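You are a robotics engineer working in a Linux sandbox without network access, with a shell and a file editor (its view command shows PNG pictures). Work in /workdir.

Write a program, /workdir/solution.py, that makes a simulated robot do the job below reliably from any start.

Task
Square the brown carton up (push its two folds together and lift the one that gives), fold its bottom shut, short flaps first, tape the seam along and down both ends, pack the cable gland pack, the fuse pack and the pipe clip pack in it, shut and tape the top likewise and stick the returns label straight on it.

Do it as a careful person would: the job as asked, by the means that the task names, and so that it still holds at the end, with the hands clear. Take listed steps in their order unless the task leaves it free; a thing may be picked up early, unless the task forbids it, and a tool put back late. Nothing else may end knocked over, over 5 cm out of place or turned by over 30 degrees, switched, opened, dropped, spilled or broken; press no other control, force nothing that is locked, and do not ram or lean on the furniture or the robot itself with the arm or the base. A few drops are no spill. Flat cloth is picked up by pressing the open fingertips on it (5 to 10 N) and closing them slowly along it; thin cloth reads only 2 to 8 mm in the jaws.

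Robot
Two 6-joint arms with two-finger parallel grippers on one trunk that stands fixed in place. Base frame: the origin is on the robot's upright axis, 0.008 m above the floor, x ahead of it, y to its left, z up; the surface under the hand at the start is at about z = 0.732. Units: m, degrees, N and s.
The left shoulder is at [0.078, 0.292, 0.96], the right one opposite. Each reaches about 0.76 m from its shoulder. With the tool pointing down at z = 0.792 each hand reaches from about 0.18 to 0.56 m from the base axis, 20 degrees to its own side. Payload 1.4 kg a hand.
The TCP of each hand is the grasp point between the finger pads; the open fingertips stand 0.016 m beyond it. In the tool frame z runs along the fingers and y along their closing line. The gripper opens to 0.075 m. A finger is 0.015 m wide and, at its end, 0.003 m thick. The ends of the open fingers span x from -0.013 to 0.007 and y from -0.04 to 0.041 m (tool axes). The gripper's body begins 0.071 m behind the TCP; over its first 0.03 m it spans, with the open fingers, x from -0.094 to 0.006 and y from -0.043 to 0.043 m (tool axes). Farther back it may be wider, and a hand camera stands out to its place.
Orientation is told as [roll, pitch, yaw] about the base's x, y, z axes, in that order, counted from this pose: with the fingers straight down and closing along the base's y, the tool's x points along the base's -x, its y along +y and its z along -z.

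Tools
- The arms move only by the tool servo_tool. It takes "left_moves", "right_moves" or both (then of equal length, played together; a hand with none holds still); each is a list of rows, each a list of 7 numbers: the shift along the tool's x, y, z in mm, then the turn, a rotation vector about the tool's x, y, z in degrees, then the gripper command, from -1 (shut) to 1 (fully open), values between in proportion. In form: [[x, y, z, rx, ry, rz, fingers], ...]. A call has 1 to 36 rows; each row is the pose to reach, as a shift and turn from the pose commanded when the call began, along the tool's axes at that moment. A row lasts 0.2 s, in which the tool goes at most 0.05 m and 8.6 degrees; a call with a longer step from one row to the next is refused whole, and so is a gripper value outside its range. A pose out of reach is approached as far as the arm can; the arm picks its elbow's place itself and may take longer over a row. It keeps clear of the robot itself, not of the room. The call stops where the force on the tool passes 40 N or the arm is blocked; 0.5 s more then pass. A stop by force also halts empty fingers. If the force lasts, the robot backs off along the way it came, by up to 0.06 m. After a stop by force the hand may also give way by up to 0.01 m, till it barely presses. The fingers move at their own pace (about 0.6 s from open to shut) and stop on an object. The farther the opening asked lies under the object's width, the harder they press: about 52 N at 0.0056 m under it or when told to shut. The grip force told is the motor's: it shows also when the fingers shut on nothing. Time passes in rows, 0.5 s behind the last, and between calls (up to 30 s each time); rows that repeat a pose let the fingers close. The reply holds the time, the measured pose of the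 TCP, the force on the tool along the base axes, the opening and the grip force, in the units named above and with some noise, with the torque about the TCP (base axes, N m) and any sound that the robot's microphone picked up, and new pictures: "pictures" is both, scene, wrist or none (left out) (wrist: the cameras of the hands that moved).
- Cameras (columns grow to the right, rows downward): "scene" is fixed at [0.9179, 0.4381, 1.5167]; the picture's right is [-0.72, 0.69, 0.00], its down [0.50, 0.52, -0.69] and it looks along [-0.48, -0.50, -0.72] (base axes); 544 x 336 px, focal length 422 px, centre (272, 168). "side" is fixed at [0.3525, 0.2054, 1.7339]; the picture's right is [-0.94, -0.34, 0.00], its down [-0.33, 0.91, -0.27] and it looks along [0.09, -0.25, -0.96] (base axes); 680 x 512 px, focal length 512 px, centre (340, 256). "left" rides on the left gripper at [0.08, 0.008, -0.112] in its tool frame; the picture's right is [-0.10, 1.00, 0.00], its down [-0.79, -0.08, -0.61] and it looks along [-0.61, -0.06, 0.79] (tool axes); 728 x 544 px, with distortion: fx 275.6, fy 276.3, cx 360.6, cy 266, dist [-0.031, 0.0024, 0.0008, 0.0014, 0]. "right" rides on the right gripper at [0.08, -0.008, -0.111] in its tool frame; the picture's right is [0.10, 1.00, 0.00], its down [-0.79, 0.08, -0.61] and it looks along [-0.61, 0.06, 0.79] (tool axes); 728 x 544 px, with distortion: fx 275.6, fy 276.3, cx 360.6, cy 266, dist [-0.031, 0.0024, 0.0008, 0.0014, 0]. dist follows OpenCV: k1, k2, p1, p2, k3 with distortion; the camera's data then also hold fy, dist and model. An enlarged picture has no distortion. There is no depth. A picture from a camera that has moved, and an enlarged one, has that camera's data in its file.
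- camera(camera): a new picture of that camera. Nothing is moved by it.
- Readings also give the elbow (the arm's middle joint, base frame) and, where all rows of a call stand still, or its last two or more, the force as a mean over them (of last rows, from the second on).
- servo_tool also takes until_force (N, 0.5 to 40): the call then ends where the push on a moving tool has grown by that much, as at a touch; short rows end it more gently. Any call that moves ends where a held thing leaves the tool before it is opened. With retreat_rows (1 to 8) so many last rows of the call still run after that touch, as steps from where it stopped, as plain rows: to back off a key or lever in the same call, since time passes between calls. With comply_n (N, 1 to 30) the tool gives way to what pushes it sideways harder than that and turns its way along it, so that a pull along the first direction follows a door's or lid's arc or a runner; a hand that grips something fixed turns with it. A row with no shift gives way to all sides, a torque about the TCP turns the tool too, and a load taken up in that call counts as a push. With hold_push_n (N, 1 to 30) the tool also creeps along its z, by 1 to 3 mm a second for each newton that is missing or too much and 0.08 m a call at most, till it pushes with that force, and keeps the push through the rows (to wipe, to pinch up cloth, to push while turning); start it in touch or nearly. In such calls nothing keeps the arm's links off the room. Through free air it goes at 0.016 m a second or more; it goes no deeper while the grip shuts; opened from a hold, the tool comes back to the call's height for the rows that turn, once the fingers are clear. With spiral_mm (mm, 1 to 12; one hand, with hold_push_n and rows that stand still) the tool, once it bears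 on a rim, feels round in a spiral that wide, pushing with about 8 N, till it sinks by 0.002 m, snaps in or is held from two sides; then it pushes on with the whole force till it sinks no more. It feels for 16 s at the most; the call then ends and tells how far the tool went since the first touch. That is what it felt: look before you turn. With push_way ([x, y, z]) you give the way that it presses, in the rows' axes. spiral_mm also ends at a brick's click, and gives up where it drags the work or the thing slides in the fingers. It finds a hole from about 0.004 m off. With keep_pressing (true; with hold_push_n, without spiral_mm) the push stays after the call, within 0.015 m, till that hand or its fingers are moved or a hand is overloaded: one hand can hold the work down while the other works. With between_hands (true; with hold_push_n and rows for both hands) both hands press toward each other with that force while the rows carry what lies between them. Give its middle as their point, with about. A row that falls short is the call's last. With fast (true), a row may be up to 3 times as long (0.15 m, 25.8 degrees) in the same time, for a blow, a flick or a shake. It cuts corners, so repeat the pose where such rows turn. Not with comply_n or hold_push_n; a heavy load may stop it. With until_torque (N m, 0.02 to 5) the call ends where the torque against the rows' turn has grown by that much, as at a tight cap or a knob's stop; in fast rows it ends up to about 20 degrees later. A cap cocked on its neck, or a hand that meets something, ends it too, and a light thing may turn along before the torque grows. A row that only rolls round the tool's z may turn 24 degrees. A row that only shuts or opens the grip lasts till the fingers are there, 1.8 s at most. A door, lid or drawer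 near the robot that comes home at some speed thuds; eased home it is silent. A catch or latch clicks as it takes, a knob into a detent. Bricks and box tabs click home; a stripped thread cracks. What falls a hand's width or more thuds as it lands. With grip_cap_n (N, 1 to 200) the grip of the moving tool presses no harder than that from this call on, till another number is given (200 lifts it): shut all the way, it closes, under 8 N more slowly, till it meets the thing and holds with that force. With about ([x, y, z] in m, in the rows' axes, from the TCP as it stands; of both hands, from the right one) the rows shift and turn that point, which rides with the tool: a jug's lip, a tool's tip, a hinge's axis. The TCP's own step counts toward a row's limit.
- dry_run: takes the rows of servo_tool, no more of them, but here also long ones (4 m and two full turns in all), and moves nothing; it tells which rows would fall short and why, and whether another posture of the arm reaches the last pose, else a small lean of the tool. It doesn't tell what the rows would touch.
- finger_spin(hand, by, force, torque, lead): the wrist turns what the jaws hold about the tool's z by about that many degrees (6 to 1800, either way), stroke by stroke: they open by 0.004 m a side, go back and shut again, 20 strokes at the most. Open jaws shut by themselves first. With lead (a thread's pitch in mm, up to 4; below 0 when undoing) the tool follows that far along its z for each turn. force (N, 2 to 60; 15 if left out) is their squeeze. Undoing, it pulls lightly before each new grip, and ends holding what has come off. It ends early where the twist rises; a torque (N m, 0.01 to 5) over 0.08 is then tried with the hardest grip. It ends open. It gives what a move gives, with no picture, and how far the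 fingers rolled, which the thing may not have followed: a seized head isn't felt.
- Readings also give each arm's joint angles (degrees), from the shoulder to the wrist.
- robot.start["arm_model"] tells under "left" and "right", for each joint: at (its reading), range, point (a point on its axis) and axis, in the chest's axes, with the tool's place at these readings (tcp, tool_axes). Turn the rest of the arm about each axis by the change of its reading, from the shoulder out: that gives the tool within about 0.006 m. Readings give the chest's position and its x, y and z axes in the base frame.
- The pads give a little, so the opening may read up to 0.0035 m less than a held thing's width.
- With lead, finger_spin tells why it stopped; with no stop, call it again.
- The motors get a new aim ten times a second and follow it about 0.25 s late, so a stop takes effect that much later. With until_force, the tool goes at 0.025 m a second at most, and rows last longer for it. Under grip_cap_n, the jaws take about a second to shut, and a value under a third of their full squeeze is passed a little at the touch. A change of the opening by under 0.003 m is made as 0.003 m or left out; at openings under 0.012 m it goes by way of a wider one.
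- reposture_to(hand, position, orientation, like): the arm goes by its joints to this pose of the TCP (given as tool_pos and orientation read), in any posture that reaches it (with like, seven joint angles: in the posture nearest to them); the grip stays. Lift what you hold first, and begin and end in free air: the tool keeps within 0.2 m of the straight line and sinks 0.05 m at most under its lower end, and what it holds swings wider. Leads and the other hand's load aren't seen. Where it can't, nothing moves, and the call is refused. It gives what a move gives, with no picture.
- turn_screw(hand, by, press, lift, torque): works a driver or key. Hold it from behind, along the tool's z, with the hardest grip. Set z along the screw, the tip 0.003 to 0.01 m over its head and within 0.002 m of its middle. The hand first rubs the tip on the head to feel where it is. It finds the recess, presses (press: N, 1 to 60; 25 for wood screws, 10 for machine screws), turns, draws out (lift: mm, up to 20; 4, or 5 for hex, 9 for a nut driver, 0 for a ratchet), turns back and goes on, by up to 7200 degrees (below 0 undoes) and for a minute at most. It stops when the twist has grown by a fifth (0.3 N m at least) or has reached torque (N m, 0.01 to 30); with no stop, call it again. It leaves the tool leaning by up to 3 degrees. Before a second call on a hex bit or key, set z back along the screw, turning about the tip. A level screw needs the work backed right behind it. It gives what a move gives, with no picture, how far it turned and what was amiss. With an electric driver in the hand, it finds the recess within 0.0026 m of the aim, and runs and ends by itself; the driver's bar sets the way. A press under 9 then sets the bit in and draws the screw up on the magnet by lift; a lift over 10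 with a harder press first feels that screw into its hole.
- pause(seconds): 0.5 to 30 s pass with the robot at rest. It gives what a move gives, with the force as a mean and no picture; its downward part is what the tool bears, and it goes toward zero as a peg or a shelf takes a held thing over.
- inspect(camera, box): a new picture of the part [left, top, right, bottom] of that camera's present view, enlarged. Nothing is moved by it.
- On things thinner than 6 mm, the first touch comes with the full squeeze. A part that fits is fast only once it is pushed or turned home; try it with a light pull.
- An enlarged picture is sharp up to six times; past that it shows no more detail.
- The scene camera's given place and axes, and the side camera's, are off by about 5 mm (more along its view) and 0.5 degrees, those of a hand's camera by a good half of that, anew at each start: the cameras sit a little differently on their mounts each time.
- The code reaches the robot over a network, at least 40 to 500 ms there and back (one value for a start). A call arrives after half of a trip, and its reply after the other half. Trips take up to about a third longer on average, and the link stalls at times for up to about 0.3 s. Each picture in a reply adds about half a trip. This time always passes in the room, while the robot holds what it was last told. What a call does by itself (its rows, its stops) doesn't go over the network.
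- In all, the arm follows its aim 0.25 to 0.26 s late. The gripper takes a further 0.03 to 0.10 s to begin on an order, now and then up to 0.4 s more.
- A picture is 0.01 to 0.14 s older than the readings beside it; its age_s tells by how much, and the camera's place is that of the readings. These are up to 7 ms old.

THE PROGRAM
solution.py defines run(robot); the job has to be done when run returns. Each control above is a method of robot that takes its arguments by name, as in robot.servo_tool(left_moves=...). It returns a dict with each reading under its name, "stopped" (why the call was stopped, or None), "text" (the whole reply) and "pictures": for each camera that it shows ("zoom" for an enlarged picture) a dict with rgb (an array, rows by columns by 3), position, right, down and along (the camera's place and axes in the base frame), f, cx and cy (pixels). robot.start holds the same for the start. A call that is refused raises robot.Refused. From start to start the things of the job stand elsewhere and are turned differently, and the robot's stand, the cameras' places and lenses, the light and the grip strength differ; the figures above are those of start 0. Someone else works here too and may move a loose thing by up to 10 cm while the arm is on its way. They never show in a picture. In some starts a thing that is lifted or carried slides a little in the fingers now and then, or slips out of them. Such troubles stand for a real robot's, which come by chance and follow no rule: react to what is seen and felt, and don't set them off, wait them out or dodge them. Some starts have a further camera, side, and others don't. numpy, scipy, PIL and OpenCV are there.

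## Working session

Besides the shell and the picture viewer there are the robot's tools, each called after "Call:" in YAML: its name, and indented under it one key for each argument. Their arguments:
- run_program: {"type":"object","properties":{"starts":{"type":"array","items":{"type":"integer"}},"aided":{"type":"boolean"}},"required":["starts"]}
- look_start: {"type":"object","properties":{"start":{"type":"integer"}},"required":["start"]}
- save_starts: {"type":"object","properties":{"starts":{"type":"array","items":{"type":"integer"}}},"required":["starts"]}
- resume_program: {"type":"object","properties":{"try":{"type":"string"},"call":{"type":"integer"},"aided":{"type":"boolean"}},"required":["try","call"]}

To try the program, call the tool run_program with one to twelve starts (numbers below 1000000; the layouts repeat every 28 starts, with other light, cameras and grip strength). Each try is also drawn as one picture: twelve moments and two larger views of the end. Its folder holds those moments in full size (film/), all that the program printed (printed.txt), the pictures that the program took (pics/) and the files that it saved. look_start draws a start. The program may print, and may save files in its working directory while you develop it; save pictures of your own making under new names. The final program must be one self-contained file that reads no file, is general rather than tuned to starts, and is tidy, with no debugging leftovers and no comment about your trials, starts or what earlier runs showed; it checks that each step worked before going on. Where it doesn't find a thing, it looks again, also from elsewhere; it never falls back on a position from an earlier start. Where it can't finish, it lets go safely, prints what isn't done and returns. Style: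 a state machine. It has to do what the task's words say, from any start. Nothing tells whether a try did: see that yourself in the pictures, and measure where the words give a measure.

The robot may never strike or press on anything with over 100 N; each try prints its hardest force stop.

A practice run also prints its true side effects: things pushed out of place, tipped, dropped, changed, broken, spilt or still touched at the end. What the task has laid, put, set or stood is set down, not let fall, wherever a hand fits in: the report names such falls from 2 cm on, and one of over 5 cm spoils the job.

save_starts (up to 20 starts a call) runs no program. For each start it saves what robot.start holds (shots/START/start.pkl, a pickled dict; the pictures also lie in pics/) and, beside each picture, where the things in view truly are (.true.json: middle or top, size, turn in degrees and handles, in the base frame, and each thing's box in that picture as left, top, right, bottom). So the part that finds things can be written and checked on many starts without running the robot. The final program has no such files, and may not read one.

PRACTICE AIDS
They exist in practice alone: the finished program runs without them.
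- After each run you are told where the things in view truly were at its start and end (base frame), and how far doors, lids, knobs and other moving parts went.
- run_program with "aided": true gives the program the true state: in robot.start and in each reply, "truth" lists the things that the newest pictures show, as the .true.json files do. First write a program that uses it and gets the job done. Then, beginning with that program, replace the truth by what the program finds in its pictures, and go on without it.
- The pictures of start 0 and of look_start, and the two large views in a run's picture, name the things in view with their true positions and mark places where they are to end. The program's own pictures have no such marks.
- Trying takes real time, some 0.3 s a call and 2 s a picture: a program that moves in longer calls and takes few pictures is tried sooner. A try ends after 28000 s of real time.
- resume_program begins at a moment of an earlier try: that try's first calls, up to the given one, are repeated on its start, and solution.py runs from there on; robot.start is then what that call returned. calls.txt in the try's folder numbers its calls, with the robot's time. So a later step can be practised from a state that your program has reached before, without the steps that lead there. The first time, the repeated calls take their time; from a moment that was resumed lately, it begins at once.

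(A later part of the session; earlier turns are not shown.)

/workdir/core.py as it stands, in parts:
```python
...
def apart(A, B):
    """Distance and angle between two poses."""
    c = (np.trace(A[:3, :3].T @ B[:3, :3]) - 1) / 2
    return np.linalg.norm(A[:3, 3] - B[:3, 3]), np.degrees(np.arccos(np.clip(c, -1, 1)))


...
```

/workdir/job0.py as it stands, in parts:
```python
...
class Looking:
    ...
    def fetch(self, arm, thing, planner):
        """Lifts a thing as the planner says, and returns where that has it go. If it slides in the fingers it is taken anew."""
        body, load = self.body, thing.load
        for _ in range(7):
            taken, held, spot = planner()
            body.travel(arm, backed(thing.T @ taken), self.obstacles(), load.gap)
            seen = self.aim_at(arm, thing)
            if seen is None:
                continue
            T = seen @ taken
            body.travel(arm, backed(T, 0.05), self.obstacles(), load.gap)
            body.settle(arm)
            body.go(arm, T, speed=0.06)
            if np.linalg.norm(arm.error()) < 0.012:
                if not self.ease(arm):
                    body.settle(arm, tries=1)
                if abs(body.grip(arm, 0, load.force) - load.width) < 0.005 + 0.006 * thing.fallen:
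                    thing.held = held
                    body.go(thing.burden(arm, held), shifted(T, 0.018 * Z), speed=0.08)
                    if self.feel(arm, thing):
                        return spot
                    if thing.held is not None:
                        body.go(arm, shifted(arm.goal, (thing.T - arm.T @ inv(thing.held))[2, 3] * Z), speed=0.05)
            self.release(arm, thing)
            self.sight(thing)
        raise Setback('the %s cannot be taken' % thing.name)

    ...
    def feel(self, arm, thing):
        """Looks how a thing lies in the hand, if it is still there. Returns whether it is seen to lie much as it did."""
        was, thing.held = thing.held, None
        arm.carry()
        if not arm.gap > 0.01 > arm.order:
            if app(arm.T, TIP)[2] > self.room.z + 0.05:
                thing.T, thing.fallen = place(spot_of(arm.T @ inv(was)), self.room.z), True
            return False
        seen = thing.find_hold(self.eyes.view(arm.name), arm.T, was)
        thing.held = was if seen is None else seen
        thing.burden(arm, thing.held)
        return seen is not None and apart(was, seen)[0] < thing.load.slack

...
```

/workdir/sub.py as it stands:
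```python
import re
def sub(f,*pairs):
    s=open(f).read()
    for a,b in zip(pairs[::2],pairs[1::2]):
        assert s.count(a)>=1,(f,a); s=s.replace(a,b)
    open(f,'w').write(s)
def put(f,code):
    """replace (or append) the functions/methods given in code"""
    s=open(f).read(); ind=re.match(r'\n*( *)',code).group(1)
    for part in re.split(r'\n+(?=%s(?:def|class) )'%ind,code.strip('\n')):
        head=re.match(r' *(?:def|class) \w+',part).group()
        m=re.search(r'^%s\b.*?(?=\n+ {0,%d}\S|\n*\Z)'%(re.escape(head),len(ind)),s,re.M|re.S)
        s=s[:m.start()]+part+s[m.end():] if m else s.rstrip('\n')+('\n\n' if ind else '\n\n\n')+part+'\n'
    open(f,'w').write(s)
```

```bash
cd /workdir && grep -n "feel(" *.py | grep -v "^solution\|^x1" ; cat job4.py step4.py; cat x1.py; cat dev.py
```

```text
job0.py:182:                    if self.feel(arm, thing):
job0.py:244:    def feel(self, arm, thing):
job0.py:299:        self.feel(arm, thing)
job9.py:56:            self.feel(arm, held.pop(arm))


class Packing(Taping):
    """Turning the carton over and filling it."""

    def turn_over(self):
        """From here on the carton's frame points to its top."""
        self.carton = Carton(self.carton.B @ pose(R=rot(X, 180)), 180 - self.carton.corner, OPENED, SHUT)
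        return self.turn

    def turn(self):
        """Lifted off its middle, the carton swings round by a quarter turn."""
        distance, angle = apart(self.carton.B, self.work @ ON_ITS_SIDE)
        if distance < 0.035 and angle < 12:
            return self.stand
        self.lift_by_walls(PIVOT, 0.187 if angle > 60 else 0.135, self.work @ ON_ITS_SIDE)
        return self.turn

    def take_pack(self):
        arm, room = self.left, self.room
        pack = next((pack for pack in room.packs if 'pack the ' + pack.name not in self.done), None)
        if pack is None:
            return self.fold_short_flaps
        self.centre()
        try:
            plan_packing(arm, room, pack, self.carton)
        except Setback:
            self.put_aside(pack, app(self.carton.B, rim(0.3, 0.24, FLOOR)))
        self.fetch(arm, pack, lambda: plan_packing(arm, room, pack, self.carton))
        return self.stow_pack

    def stow_pack(self):
        body, arm, B = self.body, self.left, self.carton.B
        pack = next(pack for pack in self.room.packs if pack.held is not None)
        self.stand_by(self.right, [Balls(arm.balls(ik(arm.sign, way_in(B, pack, pack.held))[0]).reshape(-1, 4))])
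        body.travel(arm, way_in(B, pack, pack.held)[0], self.obstacles())
        self.check_hold(arm, pack)
        if self.moved():
            return self.stow_pack
        poses = list(way_in(B, pack, pack.held))
        for k, T in enumerate(poses[:-1]):
            body.go(arm, T, speed=0.06)
            if np.linalg.norm(arm.error()) > 0.018:
                body.go(arm, poses[k::-1], speed=0.06)
                raise Setback('the hand does not go into the carton')
            body.settle(arm, tries=2)
        for aside in np.outer([0, 0.005, 0.009], np.sign(BERTHS[pack.name].across) * B[:3, 1]):
            above, down = (shifted(T, aside) for T in poses[-2:])
            body.go(arm, [above, down, Way(down, -1.5 * Z)], speed=0.04)
            if arm.error()[2] < 0.005:
                break
        if arm.error()[2] > 0.02:
            body.go(arm, poses[::-1], speed=0.06)
            raise Setback('the %s does not go down into the carton' % pack.name)
        arm.carry()
        pack.T, pack.held = arm.T @ inv(pack.held), None
        body.go(arm, arm.goal)
        body.grip(arm, pack.size[1] + 0.007)
        body.go(arm, poses[-2::-1], speed=0.06)
        if not self.inside(pack):
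            raise Setback('the %s is not in the carton' % pack.name)
        return self.take_pack

    def inside(self, pack):
        """Looks into the carton from above, and counts a pack as packed if it shows there."""
        self.rest(self.left, self.obstacles(), -20)
        self.look_at(self.right, app(self.carton.B, 0.03 * X), (0.33, 0.38), 0.97)
        amount = self.eyes.view('right').read(pack.colour, app(self.carton.B, grid((-0.1, -0.07), (0.1, 0.07), 0.005, 0)))[0]
        if amount.sum() * 0.005 ** 2 > 0.15 * pack.size[0] * pack.size[1]:
            self.done.add('pack the ' + pack.name)
        return 'pack the ' + pack.name in self.done


# ---------------------------------------------------------------- turning the carton over and packing it

PIVOT, ON_ITS_SIDE = (0, 0.04, 0.007), pose((0, 0.03, 0.079), rot(Z, -12) @ rot(X, 90))
FLOOR = -0.045
Berth = namedtuple('Berth', 'across lean height')
BERTHS = {'cable gland pack': Berth(0.039, 20, 0), 'pipe clip pack': Berth(-0.034, -10, 0), 'fuse pack': Berth(0.004, 0, 0.039)}


def packing_holds(pack):
    return pack_holds(pack, (-50, -40, -30), pack.size[0] / 2 - 0.022)


def way_in(B, pack, held):
    """Poses of the tool from above the open carton down to a pack's berth. The hand only just fits in: it goes
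    down midway between the end walls, and leans to lay the pack to one side."""
    across, lean, height = BERTHS[pack.name]
    facing, tilt = rot(Z, heading(-held[:, 0])), np.degrees(np.arccos(-held[2, 2]))
    corners = cuboid(pack.size, pack.middle)
    outline = np.vstack([corners, app(held, [(-0.096, 0, -0.05), (0.099, 0, -0.134)])])

    def tool(least_tilt, up):
        R = rot(X, lean) @ rot(Y, min(0, tilt - least_tilt)) @ facing
        along = outline @ R[0]
        return pose((0.002 - (along.max() + along.min()) / 2, across - min(up, 0.045) * sin(lean),
                     FLOOR + height + up - (corners @ R[2]).min()), R) @ held

    return B @ [tool(60, 0.19 - height), tool(53, 0.11 - height), tool(42, 0.045), tool(40, 0)]


def plan_packing(arm, room, pack, carton):
    holds, around = packing_holds(pack), room.around(*room.packs)
    ways = [way_in(carton.B, pack, held) for held in holds.held]
    cost = Options(arm, ways, [around] * 4, pack.size[1], holds.cost + 6 * (holds.held[:, 2, 2] + cos(45)) ** 2).rating
    cost = rate_holds(arm, pack.T @ holds.taken, room.around(pack) + carton.blocks(), OPEN, cost)
    if cost.min() > 6:
        raise Setback('the %s lies awkwardly' % pack.name)
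    return holds.taken[cost.argmin()], holds.held[cost.argmin()], None
def exp(self):
    body, arm, gun, room = self.body, self.left, self.room.gun, self.room
    for pack in room.packs[::2]:
        try:
            H = pack_holds(pack, (-50,), 0.0, (0,))
            S = np.array([pose((x, y, room.z + pack.size[0] / 2 + 0.002), rot(Z, yaw) @ rot(Y, s)) for x in (0.38, 0.42, 0.46, 0.5) for y in (0.36, 0.42, 0.48, 0.54) for yaw in range(0, 360, 30) for s in (90, -90)])
            spot = self.fetch(arm, pack, lambda: plan_carry(arm, pack, H, S, self.obstacles(pack), np.exp((0.1 - spacing(S, np.zeros((1, 3)), self.obstacles(pack)[1:])) / 0.02)))
            body.travel(arm, shifted(spot @ pack.held, 0.02 * Z), self.obstacles()); body.go(arm, spot @ pack.held, speed=0.05); self.release(arm, pack); pack.T = spot; pack.fallen = True
        except Setback as e:
            print('!EXP', e)
        r = self.recover(); print('! RECOVERED', D.n, r, fmt(pack.T[:3, 3], 1000), fmt(pack.T[2, :3], 100), D.truth.get(pack.name))
    arm = self.right
    for x, y, z, pitch in DROPS:
        try:
            self.take_gun()
            body.travel(arm, gun_at(self.carton.B @ pose(y * Y), x, z, pitch) @ gun.held, self.obstacles())
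            body.grip(arm, 0.05); body.grip(arm, 0)
            print('! DROPPED', D.n, x, y, z, pitch, arm.gap)
        except Setback as e:
            print('!EXP', e)
        r = self.recover(); print('! RECOVERED', D.n, r, fmt(gun.T[:3, 3], 1000), fmt(gun.T[2, :3], 100), D.truth.get('blue tape gun'))
        if not r: break
DROPS = [(0.24, -0.1, 0.03, -15), (0.16, 0, 0.006, -35), (0.22, -0.1, 0.0, -25)]
Job.exp = exp
STAGES.append(('exp',))


# ================================================================ development harness (not part of the final program)
import pickle, io, time, traceback
np.set_printoptions(precision=3, suppress=True, linewidth=160)
_G = globals(); _print = print; _log = _pk = None
def print(*a): _print(*a, file=_log, flush=True)
def fmt(v, k=1): return ','.join(f'{x * k:.0f}' for x in v)
def leeway(sign, T):
    q, slack = ik(sign, T); return np.minimum(np.minimum(q - JOINT_LOW, JOINT_HIGH - q).min(-1), slack * 1000)
Load.__new__.__defaults__ = (0,)
class D: n = 0; truth = {}; fresh = {}; job = None; o = None; pics = 0; t0 = time.time(); views = []
class Counted:
    def __init__(s, r): s.r = r; s.start = r.start; s.Refused = r.Refused
    def __getattr__(s, name):
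        def call(**kw):
            D.n += 1
            return getattr(s.r, name)(**kw)
        return call
class Pk(pickle.Pickler):
    def persistent_id(s, o):
        if isinstance(o, Counted): return 'robot'
        if isinstance(o, type) and _G.get(o.__name__) is o: return o.__name__
def dumps(o):
    f = io.BytesIO(); Pk(f).dump(o); return f.getvalue()
def loads(b, robot=None):
    u = pickle.Unpickler(io.BytesIO(b)); u.persistent_load = lambda n: robot if n == 'robot' else _G[n]; return u.load()
def _vget(v):
    d = dict(v.__dict__, colours={}); d['rgb'] = cv2.imencode('.jpg', (v.rgb / v.gains).clip(0, 255).round().astype('u1'), [1, 97, 7, 0x111111])[1]; d['hidden'] = cv2.imencode('.png', v.hidden)[1]; return d
def _vset(v, d):
    v.__dict__.update(d); v.rgb = cv2.imdecode(d['rgb'], 1).astype('f4') * v.gains; v.hidden = cv2.imdecode(d['hidden'], 0)
View.__getstate__, View.__setstate__ = _vget, _vset
def patch(cls):
    def deco(f):
        old = getattr(cls, f.__name__); setattr(cls, f.__name__, lambda s, *a, **k: f(old, s, *a, **k)); return _G.get(f.__name__)
    return deco
def record(kind, **k): pickle.dump((kind, D.n, dumps(dict(k, truth=D.truth, fresh=list(D.fresh)))), _pk); _pk.flush()
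def carton_text():
    c = D.fresh.get('brown carton')
    d = {''.join(w[0] for w in n.split()[2:]): t['now'] for n, t in D.fresh.items() if 'now' in t}
    w = d.get('lw', d.get('rw', 180 - d.get('bw', 999)))
    return 'wall %.0f ' % w + ' '.join(f'{k}={v:.0f}' for k, v in sorted(d.items()) if k[-1] == 'f' and abs(v) > 1.5) + (' @%s y%.0f t%.0f' % (fmt(np.add(c['centre'], D.fresh.get('brown carton back wall', c)['centre']), 500), c['yaw'], c['tilt']) if c else '')
def arm_text(a): return f"{a.name[0]} {fmt(app(a.T, a.contact), 1000)} e {fmt(a.error(), 1000)} F {fmt(a.push())} g {a.gap * 1000:.0f}"
def hooks():
    @patch(Body)
    def take(old, s, o):
        D.fresh = {t['name']: t for t in o.get('truth') or []}; D.truth.update(D.fresh); D.o = o
        if o.get('stopped'): print('!STOP', D.n, o['stopped'][:150])
        for k in o:
            if 'out of reach' in k: print('!SHORT', D.n, k[:5], str(o[k])[-90:])
        h = re.findall('heard: (.*)', o.get('text', ''))
        if h and h != ['rip']: print('!SOUND', D.n, h)
        return old(s, o) if 'left_tool_pos' in o else o
    @patch(Body)
    def play(old, s, rows, options):
        for arm in rows[0]:
            T = np.array([r[arm][0] for r in rows]); T = T[leeway(arm.sign, T).argmin()]
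            if leeway(arm.sign, T) < 0.01: print('!reach', D.n + 1, arm.name, ik(arm.sign, T)[0].round(0))
        r = old(s, rows, options)
        who = [f for f in traceback.extract_stack() if f.name not in ('play', '<lambda>', 'move', 'go')][-1]
        print(' ', D.n, who.name, ' | '.join(arm_text(a) for a in rows[0]), '#', carton_text(), 'rip' * ('rip' in s.heard))
        record('move', arms=s.arms); return r
    @patch(Eyes)
    def view(old, s, camera, box=None):
        v = old(s, camera, box); v.n = D.n; record('view', view=v, camera=camera, arms=s.body.arms); return v
    @patch(Carton)
    def find(old, s, views, loose):
        r = old(s, views, loose); print('~', D.n, 'carton', r, len(views), 'share %.2f' % D.share, fmt(s.B[:3, 3], 1000), 'y%.1f c%.0f' % (heading(s.B[:, 0]), s.corner), fmt(s.upper), '#', carton_text()); record('fit', views=[v.n for v in views], pieces=carton_pieces(s.B, s.upper, s.lower, s.corner)); return r
    @patch(Thing)
    def find(old, s, views, *a):
        r = old(s, views, *a)
        if s.T is not None: record('fit', views=[v.n for v in views], pieces=[app(s.T, p) for p in s.pieces])
        if len(views) < 9: t = D.truth.get(s.name.replace('tape', 'blue tape').replace('carton', 'brown carton')); print('~', D.n, s.name, r, len(views), 'share %.2f' % D.share, r and (fmt(s.T[:2, 3], 1000), round(heading(s.T[:, 0]))), t and (fmt(t['centre'], 1000), t['yaw']), *([fmt(s.T[2, :3], 100), t and t['tilt']] if s.fallen else []))
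        return r
    @patch(Thing)
    def find_hold(old, s, view, tool, held):
        r = old(s, view, tool, held); views = [view]; t = D.fresh.get(s.name.replace('tape', 'blue tape'))
        if r is not None: record('fit', views=[v.n for v in views], pieces=[app(tool @ inv(r), p) for p in s.pieces]); d = inv(held) @ r
        print('~', D.n, 'hold', r is not None and (fmt(d[:3, 3], 1000), fmt(rotvec(d[:3, :3])), fmt(app(tool @ inv(r), s.middle), 1000)), t and (fmt(t['centre'], 1000), t['tilt'])); return r
    def fit2(*a, fit=fit):
        r = fit(*a); D.share = r[1]; return r
    _G['fit'] = fit2
    @patch(Job)
    def enter(old, s, state):
        record('state', job=s, state=state.__name__); print('=', D.n, state.__name__, '%.0fs' % (time.time() - D.t0), carton_text())
        if state.__name__ in UNTIL and D.n > (RESUME or {'n': 0})['n']:
            UNTIL.remove(state.__name__)
            if state.__name__ not in UNTIL: return None
        try: return old(s, state)
        except Exception as e:
            print('!SETBACK' if isinstance(e, Setback) else '!CRASH', D.n, e if isinstance(e, Setback) else repr(e), [f.name + ':%d' % f.lineno for f in traceback.extract_tb(e.__traceback__) if f.name not in ('enter', '<lambda>')]); raise
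    @patch(Job)
    def come_away(old, s):
        try: return old(s)
        except Exception as e:
            print('!RECOVER' if isinstance(e, Setback) else '!CRASH', D.n, repr(e), [f.name + ':%d' % f.lineno for f in traceback.extract_tb(e.__traceback__) if f.name != '<lambda>']); raise
def upgrade(room):
    room.packs.sort(key=lambda p: -p.size[2])
    things = lambda r: [r.flat, r.gun, r.label, r.leaflet] + r.packs
    for old, new in zip(things(room), things(Room())): old.__dict__ = {**new.__dict__, **{k: v for k, v in old.__dict__.items() if k in ('T', 'held', 'holder', 'fallen')}}; old.__class__ = new.__class__
    return room
def run(robot):
    global _log, _pk
    _log, _pk = open('log.txt', 'w'), open('log.pkl', 'wb'); hooks(); robot = Counted(robot)
    if RESUME:
        e = loads(RESUME['state'], robot); job, state, D.n, D.truth = e['job'], RESUME.get('as') or e['state'], RESUME['n'], e['truth']; upgrade(job.room); job.carton and job.carton.__dict__.setdefault('others', [])
    else: job, state = Job(robot), 'survey'
    job.__dict__.setdefault('torn', False); job.setbacks = Counter(); job.__dict__.setdefault('done', {'pack the ' + p.name for p in job.__dict__.get('packed', [])}); job.body.__dict__.setdefault('trail', [dict.fromkeys(job.body.arms)]); D.job = job; job.body.take(robot.start)
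    try: job.run(getattr(job, state))
    except Setback: pass
    except Exception: print('!CRASH', traceback.format_exc())
    print('= end', D.n, '%.0fs' % (time.time() - D.t0), carton_text())
```

```bash
cd /workdir && python3 - <<'E'
from sub import *
sub('job0.py','''If it slides in the fingers it is taken anew."""
        body, load = self.body, thing.load
''','''If it slides in the fingers it is taken anew,
        and once also if it cannot be seen there."""
        body, load, unseen = self.body, thing.load, 0
''','''                    if self.feel(arm, thing):
                        return spot
''','''                    slid = self.feel(arm, thing)
                    unseen += slid is None
                    if unseen > 1 if slid is None else slid < load.slack:
                        return spot
''','''Returns whether it is seen to lie much as it did."""''','''Returns how far it has slid, or None if that does not show."""''',
'''self.room.z), True
            return False
''','''self.room.z), True
            return np.inf
''','''        return seen is not None and apart(was, seen)[0] < thing.load.slack''','''        return None if seen is None else apart(was, seen)[0]''')
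E
python3 mk.py 124_start78 take_gun as=exp x1.py
```

```text
resume 124_start78 215
```

Call:
resume_program:
  try: "124_start78"
  call: 215
  aided: true

```text
start 78: the program ran to its end; ended at 637 s after 159 calls; force stops 0; side effects: none; picture: runs/131_start78/film.png
truly, at the start (base frame, m): brown carton middle [0.388, 0.018, 0.74], turned -83.0 degrees; cable gland pack middle [0.334, 0.222, 0.758], turned -67.0 degrees; brown carton inside top [0.344, 0.013, 0.817], turned -83.0 degrees; fuse pack middle [0.437, 0.199, 0.748], turned -172.0 degrees; pipe clip pack middle [0.287, 0.366, 0.757], turned -46.0 degrees; returns label middle [0.553, 0.252, 0.814], turned -97.0 degrees; brown carton left bottom flap middle [0.299, 0.043, 0.747], turned to 0.0 degrees (shut 90.0, open 0.0); brown carton front bottom flap middle [0.3, 0.008, 0.74], turned to 0.0 degrees (shut 90.0, open 0.0); brown carton left wall middle [0.384, 0.053, 0.747], turned to 2.0 degrees (shut 90.0, open 0.0); brown carton back bottom flap middle [0.318, -0.141, 0.749], turned to 0.0 degrees (shut 90.0, open 0.0); brown carton back wall middle [0.406, -0.13, 0.749], turned to 178.0 degrees (shut 90.0, open 0.0); brown carton right bottom flap middle [0.326, -0.176, 0.743], turned to -0.0 degrees (shut 90.0, open 0.0); brown carton left top flap middle [0.468, 0.064, 0.747], turned to 0.0 degrees (shut 90.0, open 0.0); brown carton front top flap middle [0.476, 0.029, 0.74], turned to 0.0 degrees (shut 90.0, open 0.0); brown carton right wall middle [0.411, -0.166, 0.743], turned to 2.0 degrees (shut 90.0, open 0.0); label feeder middle [0.579, 0.249, 0.776], turned -97.0 degrees
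truly, at the end (base frame, m): brown carton middle [0.378, -0.137, 0.865], turned -43.0 degrees; cable gland pack middle [0.334, 0.222, 0.758], turned -67.0 degrees; brown carton inside top [0.431, -0.081, 0.909], turned -43.0 degrees; fuse pack middle [0.437, 0.199, 0.748], turned -172.0 degrees; pipe clip pack middle [0.287, 0.366, 0.757], turned -46.0 degrees; returns label middle [0.553, 0.252, 0.814], turned -97.0 degrees; blue tape gun middle [0.524, -0.49, 0.767], turned 169.0 degrees; brown carton left wall middle [0.352, -0.006, 0.865], turned to 87.5 degrees (shut 90.0, open 0.0); brown carton left bottom flap middle [0.378, -0.034, 0.912], turned to 88.8 degrees (shut 90.0, open 0.0); label feeder middle [0.579, 0.249, 0.776], turned -97.0 degrees; brown carton back bottom flap middle [0.467, -0.052, 0.939], turned to 51.8 degrees (shut 90.0, open 0.0); brown carton left top flap middle [0.352, -0.006, 0.78], turned to 0.0 degrees (shut 90.0, open 0.0); brown carton back wall middle [0.488, -0.03, 0.865], turned to 92.5 degrees (shut 90.0, open 0.0); brown carton front bottom flap middle [0.399, -0.115, 0.938], turned to 53.0 degrees (shut 90.0, open 0.0)
truly, parts that move: brown carton left bottom flap turns from 90 (shut) to 0 (open) degrees: 0 at the start, 0 to 88.8 on the way, 88.8 at the end; brown carton front bottom flap turns from 90 (shut) to 0 (open) degrees: 0 at the start, 0 to 53 on the way, 53 at the end; brown carton left wall turns from 90 (shut) to 0 (open) degrees: 2 at the start, 2 to 87.5 on the way, 87.5 at the end; brown carton back bottom flap turns from 90 (shut) to 0 (open) degrees: 0 at the start, 0 to 51.8 on the way, 51.8 at the end; brown carton back wall turns from 90 (shut) to 0 (open) degrees: 178 at the start, 92.5 to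 178 on the way, 92.5 at the end; brown carton right bottom flap turns from 90 (shut) to 0 (open) degrees: -0 at the start, -0 to 88.7 on the way, 88.7 at the end; brown carton left top flap turns from 90 (shut) to 0 (open) degrees: 0 at the start, 0 to 0 on the way, 0 at the end; brown carton front top flap turns from 90 (shut) to 0 (open) degrees: 0 at the start, 0 to 0.6 on the way, 0.6 at the end
```

```bash
cd /workdir && grep -v "^  " runs/131_start78/log.txt | cut -c1-220
```

```text
= 215 exp 1s wall 88 bbf=52 fbf=53 lbf=89 rbf=89 @433,-84,865 y-43 t90
!EXP the left arm has no room
! RECOVERED 219 True 328,224,740 0,0,100 {'name': 'cable gland pack', 'centre': [0.334, 0.222, 0.758], 'size': [0.1, 0.054, 0.04], 'yaw': -67.0, 'tilt': 0, 'foot_top_z': [0.738, 0.778]}
~ 225 fuse pack False 4 share 0.49 False ('437,199,748', -172.0)
~ 227 fuse pack True 1 share 0.82 ('433,203', 8) ('437,199,748', -172.0)
!STOP 233 stopped in row 2 (left hand): the held thing left the tool; the commanded pose is now the measured one
!EXP an arm has met something
! RECOVERED 243 True 433,203,740 0,0,100 {'name': 'fuse pack', 'centre': [0.437, 0.199, 0.748], 'size': [0.078, 0.054, 0.02], 'yaw': -172.0, 'tilt': 0, 'foot_top_z': [0.738, 0.758]}
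~ 247 carton 0.8746518105849582 4 share 0.87 428,-83,866 y-43.5 c89 88,54,88,53 # wall 88 bbf=52 fbf=53 lbf=89 rbf=89 @433,-84,865 y-43 t90
~ 257 hold ('-2,0,-2', '0,0,0', '459,-484,781') ('464,-487,781', 1)
!SOUND 259 ['thud']
! DROPPED 260 0.24 -0.1 0.03 -15 0.0
~ 265 tape gun False 1 share 0.97 False ('512,-304,1049', -42.0) 0,0,100 91
~ 267 tape gun False 2 share 0.97 False ('674,-533,788', 130.0) 0,0,100 90
~ 269 tape gun True 3 share 0.39 ('676,-489', 131) ('674,-533,788', 130.0) 37,-93,0 90
~ 278 tape gun False 1 share 0.39 False ('768,-462,767', 114.0) 37,-93,0 0
~ 280 tape gun False 2 share 0.39 False ('768,-462,767', 114.0) 37,-93,0 0
~ 282 tape gun True 3 share 0.77 ('743,-430', 114) ('768,-462,767', 114.0) 0,0,100 0
~ 288 tape gun False 1 share 0.77 False ('604,-464,767', 116.0) 0,0,100 0
~ 290 tape gun False 2 share 0.77 False ('604,-464,767', 116.0) 0,0,100 0
~ 292 tape gun True 3 share 0.71 ('585,-432', 116) ('604,-464,767', 116.0) 0,0,100 0
~ 298 tape gun False 1 share 0.71 False ('424,-471,767', 117.0) 0,0,100 0
~ 300 tape gun False 2 share 0.71 False ('424,-471,767', 117.0) 0,0,100 0
~ 302 tape gun True 3 share 0.68 ('398,-438', 117) ('424,-471,767', 117.0) 0,0,100 0
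! RECOVERED 302 True 398,-438,740 0,0,100 {'name': 'blue tape gun', 'centre': [0.424, -0.471, 0.767], 'size': [0.307, 0.125, 0.058], 'yaw': 117.0, 'tilt': 0, 'foot_top_z': [0.738, 0.796], 'handles': [[0.482, -0.547, 0.76
~ 305 carton 0.8050632911392405 3 share 0.81 426,-83,866 y-43.5 c87 88,52,88,54 # wall 88 fbf=53 lbf=89 rbf=89 @378,-137,865 y-43 t90
~ 313 hold ('0,0,0', '0,0,0', '415,-469,783') ('421,-469,783', 1)
~ 315 hold ('0,0,0', '0,0,0', '444,-477,794') ('449,-478,795', 1)
~ 323 tape gun True 1 share 0.90 ('462,-442', 59) ('450,-478,767', 59.0)
~ 330 hold ('-3,0,-4', '0,0,0', '444,-471,785') ('449,-474,786', 1)
!SOUND 332 ['thud']
! DROPPED 333 0.16 0 0.006 -35 0.0
~ 338 tape gun False 1 share 0.97 False ('560,-213,1024', -41.0) 0,0,100 91
~ 340 tape gun False 2 share 0.97 False ('560,-213,1024', -41.0) 0,0,100 91
~ 342 tape gun True 3 share 0.30 ('643,-563', 167) ('677,-576,766', 168.0) 0,0,-100 176
~ 348 tape gun False 1 share 0.30 False ('524,-490,767', 169.0) 0,0,-100 180
~ 350 tape gun False 2 share 0.30 False ('524,-490,767', 169.0) 0,0,-100 180
~ 352 tape gun False 3 share 0.37 False ('524,-490,767', 169.0) 0,0,-100 180
~ 354 tape gun True 3 share 0.40 ('474,-480', 169) ('524,-490,767', 169.0) 0,0,-100 180
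!RECOVER 354 Setback('the right arm has no room') ['come_away:2717', 'come_away:2579', 'set_right:2593', 'fetch:1852', 'plan_roll:1613', 'plan_carry:1208', 'rate_holds:1403', '__init__:518']
recover: the right arm has no room
~ 359 tape gun False 1 share 0.40 False ('524,-490,767', 169.0) 0,0,-100 180
~ 361 tape gun False 2 share 0.40 False ('524,-490,767', 169.0) 0,0,-100 180
~ 363 tape gun True 3 share 0.29 ('487,-483', 170) ('524,-490,767', 169.0) 0,0,-100 180
!RECOVER 363 Setback('the right arm has no room') ['come_away:2717', 'come_away:2579', 'set_right:2593', 'fetch:1852', 'plan_roll:1613', 'plan_carry:1208', 'rate_holds:1403', '__init__:518']
recover: the right arm has no room
~ 368 tape gun False 1 share 0.29 False ('524,-490,767', 169.0) 0,0,-100 180
~ 370 tape gun False 2 share 0.29 False ('524,-490,767', 169.0) 0,0,-100 180
~ 372 tape gun False 3 share 0.24 False ('524,-490,767', 169.0) 0,0,-100 180
~ 374 tape gun True 3 share 0.39 ('483,-482', 169) ('524,-490,767', 169.0) 0,0,-100 180
!RECOVER 374 Setback('the right arm has no room') ['come_away:2717', 'come_away:2579', 'set_right:2593', 'fetch:1852', 'plan_roll:1613', 'plan_carry:1208', 'rate_holds:1403', '__init__:518']
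recover: the right arm has no room
! RECOVERED 374 False 483,-482,787 0,0,-100 {'name': 'blue tape gun', 'centre': [0.524, -0.49, 0.767], 'size': [0.307, 0.125, 0.058], 'yaw': 169.0, 'tilt': 180, 'foot_top_z': [0.738, 0.796], 'handles': [[0.612, -0.524, 0
Not done: tape the bottom, pack the cable gland pack, pack the fuse pack, pack the pipe clip pack, fold the top, tape the top, put the tape gun back, stick the label on straight.
= end 374 234s wall 88 bbf=52 fbf=53 lbf=89 @433,-84,865 y-43 t90
```

```bash
cd /workdir && cat plan.py step3.py
```

```text
# ---------------------------------------------------------------- choosing how to hold the tool

ATTITUDES = np.array([rot(Z, az) @ rot(Y, -lean) @ rot(Z, spin - az) @ DOWN for lean in range(0, 91, 10)
                      for az in np.linspace(0, 360, max(1, round(36 * sin(lean))), endpoint=False)
                      for spin in range(0, 360, 15)])


def at(points, R, contact=TIP):
    """Tool poses, one for each attitude and point, that bring the contact to the points."""
    points = np.reshape(points, (-1, 3))
    T = np.zeros(R.shape[:-2] + (len(points), 4, 4))
    T[..., :3, :3] = R[..., None, :, :]
    T[..., :3, 3] = points - (R @ contact)[..., None, :]
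    T[..., 3, 3] = 1
    return T


class Options:
    """Sequences of poses by which an arm could do a step, rated by how well they keep from the arm's
    limits and from the obstacles, which are given for each pose. The fingers' ends may touch things."""

    def __init__(self, arm, poses, obstacles, gaps=0.0, cost=0.0, most=400, touch=True):
        poses = np.asarray(poses)
        free = arm.leeway(poses).min(1)
        cost = cost + 3 * np.exp(-free.clip(0) / 7)
        order = np.array([k for k in np.argsort(cost) if free[k] > 3], int)
        if len(order) > most:
            order = order[(np.linspace(0, 1, most) ** 2 * (len(order) - most)).astype(int) + np.arange(most)]
        if not len(order):
            raise Setback('the %s arm cannot reach' % arm.name)
        q = ik(arm.sign, poses[order])[0]
        balls = np.stack([arm.balls(q[:, k], g) for k, g in enumerate(np.broadcast_to(gaps, q.shape[1]))], 1)
        rest = np.delete(balls, [0, 1, 10, 11], -2) if touch else balls
        wanted = np.linalg.norm(rest[0, 0, :, :3] - app(poses[order[0], 0], TIP), axis=-1)
        wanted = np.clip(0.3 * wanted, 0.005 if touch else 0.02, 0.03)
        room = np.min([(o.distance(rest[:, k, :, :3]) - rest[:, k, :, 3]) / wanted
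                       for k, some in enumerate(obstacles) for o in some + TRUNK], (0, 2))
        fits = room > -0.1
        if not fits.any():
            raise Setback('the %s arm has no room' % arm.name)
        self.poses, self.balls = poses[order][fits], balls[fits]
        self.cost = (cost[order] + 3 * np.exp(-3 * room))[fits]
        self.rating = np.full(len(poses), np.inf)
        self.rating[order[fits]] = self.cost

    def beside(self, balls):
        """The costs with the other arm's balls, given for each pose, in the way."""
        room = np.min([(Balls(theirs).distance(mine[..., :3]) - mine[..., 3]).min(1)
                       for mine, theirs in zip(np.swapaxes(self.balls, 0, 1), cycle(balls))], 0)
        return self.cost + 4 * np.exp(-room / 0.015), room

    def best(self, balls=None):
        cost, room = (self.cost, np.ones(len(self.cost))) if balls is None else self.beside(balls)
        k = cost.argmin()
        if room[k] < 0.004:
            raise Setback('the arms would be in each other\'s way')
        return Plan(self.poses[k], self.balls[k], cost[k])


Plan = namedtuple('Plan', 'poses balls cost')


def together(a, b):
    """The best plans for two arms that go through their poses side by side."""
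    found = []
    for i in {0, a.beside(b.balls[b.cost.argmin()])[0].argmin()}:
        for _ in range(2):
            j = b.beside(a.balls[i])[0].argmin()
            cost = a.beside(b.balls[j])[0]
            i = cost.argmin()
        found.append((cost[i] + b.cost[j], j))
    j = min(found)[1]
    return a.best(b.balls[j]), Plan(b.poses[j], b.balls[j], b.cost[j])


def leaning(toward, within):
    """The attitudes whose fingers point within an angle of a direction, and a cost for how far they are off it."""
    along = ATTITUDES[:, :, 2] @ unit(toward)
    return ATTITUDES[along > cos(within)], 1 - along[along > cos(within)]


def gripping(toward, within):
    """Those of them in which the fingertips grip a face in that direction. Their edge on the camera's side is slippery."""
    R, off = leaning(toward, within)
    x, _, z = (toward @ R).T
    grips = (x < 0.55 * z) & (x > -0.8 * z)
    return R[grips], off[grips]


# ---------------------------------------------------------------- the carton

LENGTH, WIDTH, FLAP, BOARD, SLOT = 0.22, 0.15, 0.075, 0.004, 0.006
OPENED, SHUT = (0, 0, 0, 0), (90, 90, 90, 90)


def cuboid(size, middle=(0, 0, 0)):
    return np.array([(x, y, z) for x in (-0.5, 0.5) for y in (-0.5, 0.5) for z in (-0.5, 0.5)]) * size + middle


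def flap_frame(B, side, angle=0.0, corner=90.0):
    """The frame of an upper flap: origin on its hinge, z toward its edge, x out of its outer face. B is the
    carton's frame, with x along the seam toward the right. Sides count from there: 0 and 2 are the short ones."""
    if side % 2:
        hinge = pose((0.075 * cos(corner), 0.075 * sin(corner), 0.0505), rot(Z, 90))
    else:
        hinge = pose((0.11, 0, 0.047), rot(Z, corner - 90))
    return B @ np.diag([-1, -1, 1, 1] if side > 1 else [1] * 4) @ hinge @ pose((BOARD / 2, 0, 0), rot(Y, -angle))


def carton_pieces(B, upper=OPENED, lower=OPENED, corner=90.0):
    """The corners of the walls and flaps."""
    pieces = []
    for side in range(4):
        span, height = (LENGTH, 0.101) if side % 2 else (WIDTH, 0.094)
        pieces.append(app(flap_frame(B, side, 0, corner), cuboid((BOARD, span, height), (0, 0, -height / 2))))
        flap = cuboid((BOARD, span - SLOT, FLAP), (0, 0, FLAP / 2))
        pieces.append(app(flap_frame(B, side, upper[side], corner), flap))
        pieces.append(app(flap_frame(B @ np.diag([1, 1, -1, 1]), side, lower[side], corner), flap))
    return pieces


def carton_blocks(B, angles=OPENED):
    """Walls and upper flaps of the standing carton. A flap whose angle is None is left out."""
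    blocks = []
    for side, angle in enumerate(angles):
        span = LENGTH if side % 2 else WIDTH
        blocks.append(Block(flap_frame(B, side), (BOARD, span, 0.175), (0, 0, -0.0875)))
        if angle is not None:
            blocks.append(Block(flap_frame(B, side, angle), (BOARD, span, FLAP), (0, 0, FLAP / 2)))
    return blocks


def rim(length, width, z=0.0):
    """Points all round a rectangle."""
    t = np.linspace(-0.5, 0.5, 9)
    return np.array([p for a in t for b in (-0.5, 0.5) for p in ((a * length, b * width, z), (b * length, a * width, z))])


def spacing(poses, points, obstacles):
    """How far the points of a thing keep from the obstacles at each of its poses."""
    placed = np.swapaxes(poses[..., :3, :3] @ points.T, -1, -2) + poses[..., None, :3, 3]
    return np.min([o.distance(placed).min(-1) for o in obstacles], 0)


def places(xs, ys, yaws, z):
    return np.array([pose((x, y, z), R) for R in [rot(Z, yaw) for yaw in yaws] for x in xs for y in ys])


# ---------------------------------------------------------------- the tape gun

ON_WALL, ON_TOP = 0.1255, 0.064                             # the roller's axis in the carton's frame
LEG, SEAM = (0.006, 0.023, 0.041), np.linspace(0.104, -0.101, 12)     # where it presses the tape on
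RUBS = ((0, 0.002, 4.5), (0, 0.003, 5.5), (3, 0.002, 5.5), (-6, 0.002, 5.5), (9, 0, 7), (-12, 0, 7), (6, 0.005, 8))


def gun_hold(tilt, facing, back=0.0):
    return pose([-0.085 - back, -0.02, 0.02 + back / 10], aim(sin(tilt) * X - cos(tilt) * Z, y=-facing * Y))


WORKING_HOLD = gun_hold(20, 1)


def moving_holds(up=1):
    """Ways to take the gun by its handle as it lies hub up or down. Taken with the jaws askew, it rights itself between them."""
    grips = ([(tilt, -1, 0) for tilt in range(10, 61, 10)] + [(0, -1, 0.015), (50, -1, 0.04), (60, -1, 0.04)] * int(up > 0)
             + [(tilt, 1, 0) for tilt in range(-30, 61, 10)])
    ways = [(*grip, roll) for grip in grips for roll in (-28, -16, -8, 0, 8, 16, 28)]
    held = np.array([shifted(gun_hold(*grip), max(0, 0.025 * sin(abs(roll)) - 0.005) * Z) for *grip, roll in ways])
    cost = [((tilt - 15) / 40) ** 2 + (roll / 10) ** 2 + 45 * back + 1.5 * (facing + 1) for tilt, facing, back, roll in ways]
    posture = pose() if up > 0 else shifted(turned(pose(), WORKING_HOLD[:3, 3], X, 180), [-0.035, 0, 0.007])
    return Holds(posture @ [turned(T, T[:3, 3], X, way[-1]) for T, way in zip(held, ways)], posture @ held, np.array(cost))


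def gun_at(B, x, z, pitch):
    """The gun with its roller at a place in the plane of the seam and its handle leading to the left."""
    return B @ at(x * X + z * Z, aim(-Y, x=cos(45 - pitch) * X - sin(45 - pitch) * Z), ROLLER)[0]


def gun_spots(room, work, step, yaws):
    """Places beside the carton where the gun could lie, and a cost for how tight they are."""
    spots = places(np.arange(0.26, 0.62, step), np.arange(-0.68, -0.3, step), yaws, room.z)
    around = room.around(room.gun) + [Block(work, (0.3, 0.2, 0.5))]
    outline = np.vstack([disc(0.055, (0, 0.009, 0.02)), ROLLER, HANDLE])
    inset = np.array([room.inset(app(T, [(0, 0, 0), ROLLER, (-0.1, -0.02, 0)])).min() for T in spots])
    cost = (np.exp((0.03 - spacing(spots, outline, around[1:])) / 0.02) + np.exp((0.03 - inset) / 0.015)
            + np.exp((-0.55 - app(inv(room.edge), spots[:, :3, 3])[:, 1]) / 0.02))
    return spots, cost, around


def plan_park(arm, room, work):
    """A plan to lay the gun beside the carton, turned so that the arm can take it in the working hold."""
    spots, cost, around = gun_spots(room, work, 0.02, range(10, 91, 10))
    cost = rate_holds(arm, spots @ WORKING_HOLD, around, GUN.gap, cost + np.exp((20 - arm.leeway(spots @ WORKING_HOLD)) / 8))
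    best = np.argsort(cost)[:150]
    return plan_carry(arm, room.gun, moving_holds(), spots[best], around, cost[best])


def gun_balls(arm, gun, B, stations):
    """The balls of the arm with the gun at some stations of its run, and those of the arm alone."""
    poses = np.array([gun_at(B, *station) @ WORKING_HOLD for station in stations])
    balls = gun.burden(copy(arm), WORKING_HOLD).balls(ik(arm.sign, poses)[0], GUN.width)
    first, bare = 2 * len(FINGER_BALLS) + len(HAND_BALLS), balls.copy()
    bare[:, first:first + len(GUN.balls)] = bare[:, :1]
    return np.reshape([balls, bare], (2, -1, 4))


def plan_steady(arms, gun, B, around, wary):
    """A left fingertip holds the carton down while the roller presses on its left end. The nearer to the middle, the
    less the carton turns, but the robot also keeps the arms apart as they are commanded, for which `wary` adds to the
    margin. Returns the pose and the force."""
    R, off = gripping(-Z, 51)
    spots = np.array([(x, y, 0.0525) for x in (-0.09, -0.07, -0.05, -0.03) for y in (0.03, 0.045, 0.06)])
    poses, cost = at(app(B, spots), R).reshape(-1, 4, 4), np.add.outer(2 * off, 25 * spots[:, 1] - 15 * spots[:, 0]).ravel()
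    other = gun_balls(arms[1], gun, B, [(-0.133, 0.042, 5), (-ON_WALL, LEG[0], 5)])
    for force, margin in ((17, 0.018 + wary), (13, 0.014 + wary), (11, 0.004 + wary), (8, 0.004)):
        with suppress(Setback):
            options = Options(arms[0], np.stack([poses, arms[0].pressing(poses, -force * Z)], 1),
                              [around + carton_blocks(B, SHUT), []], 0, cost, 1000)
            return options.best(other + [[[0, 0, 0, 0.004]], [[0, 0, 0, margin]]]).poses[0], force
    raise Setback('there is no room to hold the carton')


def plan_cut(arm, gun, B, around, other):
    """The gun is drawn on from the end of its run, to wherever there is room."""
    ways = [(y, z, pitch) for y in (-1, -0.5, 0) for z in (0, 0.5) for pitch in (5, -10, -25)]
    poses = [[shifted(gun_at(B, -ON_WALL, LEG[0], pitch), 0.135 * B[:3, :3] @ unit([-1, y, z])) @ gun.held] for y, z, pitch in ways]
    return Options(arm, poses, [around], arm.gap, np.array([z - y / 2 for y, z, _ in ways])).best(other.balls(other.q)[None])


def plan_return(arm, gun, home, around):
    steps = places((-0.028, -0.014, 0, 0.014), (-0.014, 0, 0.014), (-18, -9, 0, 9), 0)
    spots = home @ pose(gun.middle) @ steps @ pose(-gun.middle)
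    cost = [np.dot(apart(T, pose()), [60, 0.08]) for T in steps] + np.exp((0.04 - spacing(spots, GUN.balls[:, :3], around[1:])) / 0.01)
    return plan_carry(arm, gun, moving_holds(), spots, around, cost)


def plan_roll(arm, room, work):
    """A plan to roll the gun from its hub onto its edge, with room to be pushed over from there."""
    spots, cost, around = gun_spots(room, work, 0.03, range(90, 171, 10))
    cost += np.exp(((spots @ WORKING_HOLD)[:, 0, 3] - 0.5) / 0.05)
    on_edge = shifted(turned(pose(), rot(Z, 22) @ (0.061 * Y), rot(Z, 22) @ X, -100), 0.01 * Z)
    best = np.argsort(cost)[:400]
    return plan_carry(arm, room.gun, moving_holds(-1), spots[best] @ on_edge, around, cost[best])
```

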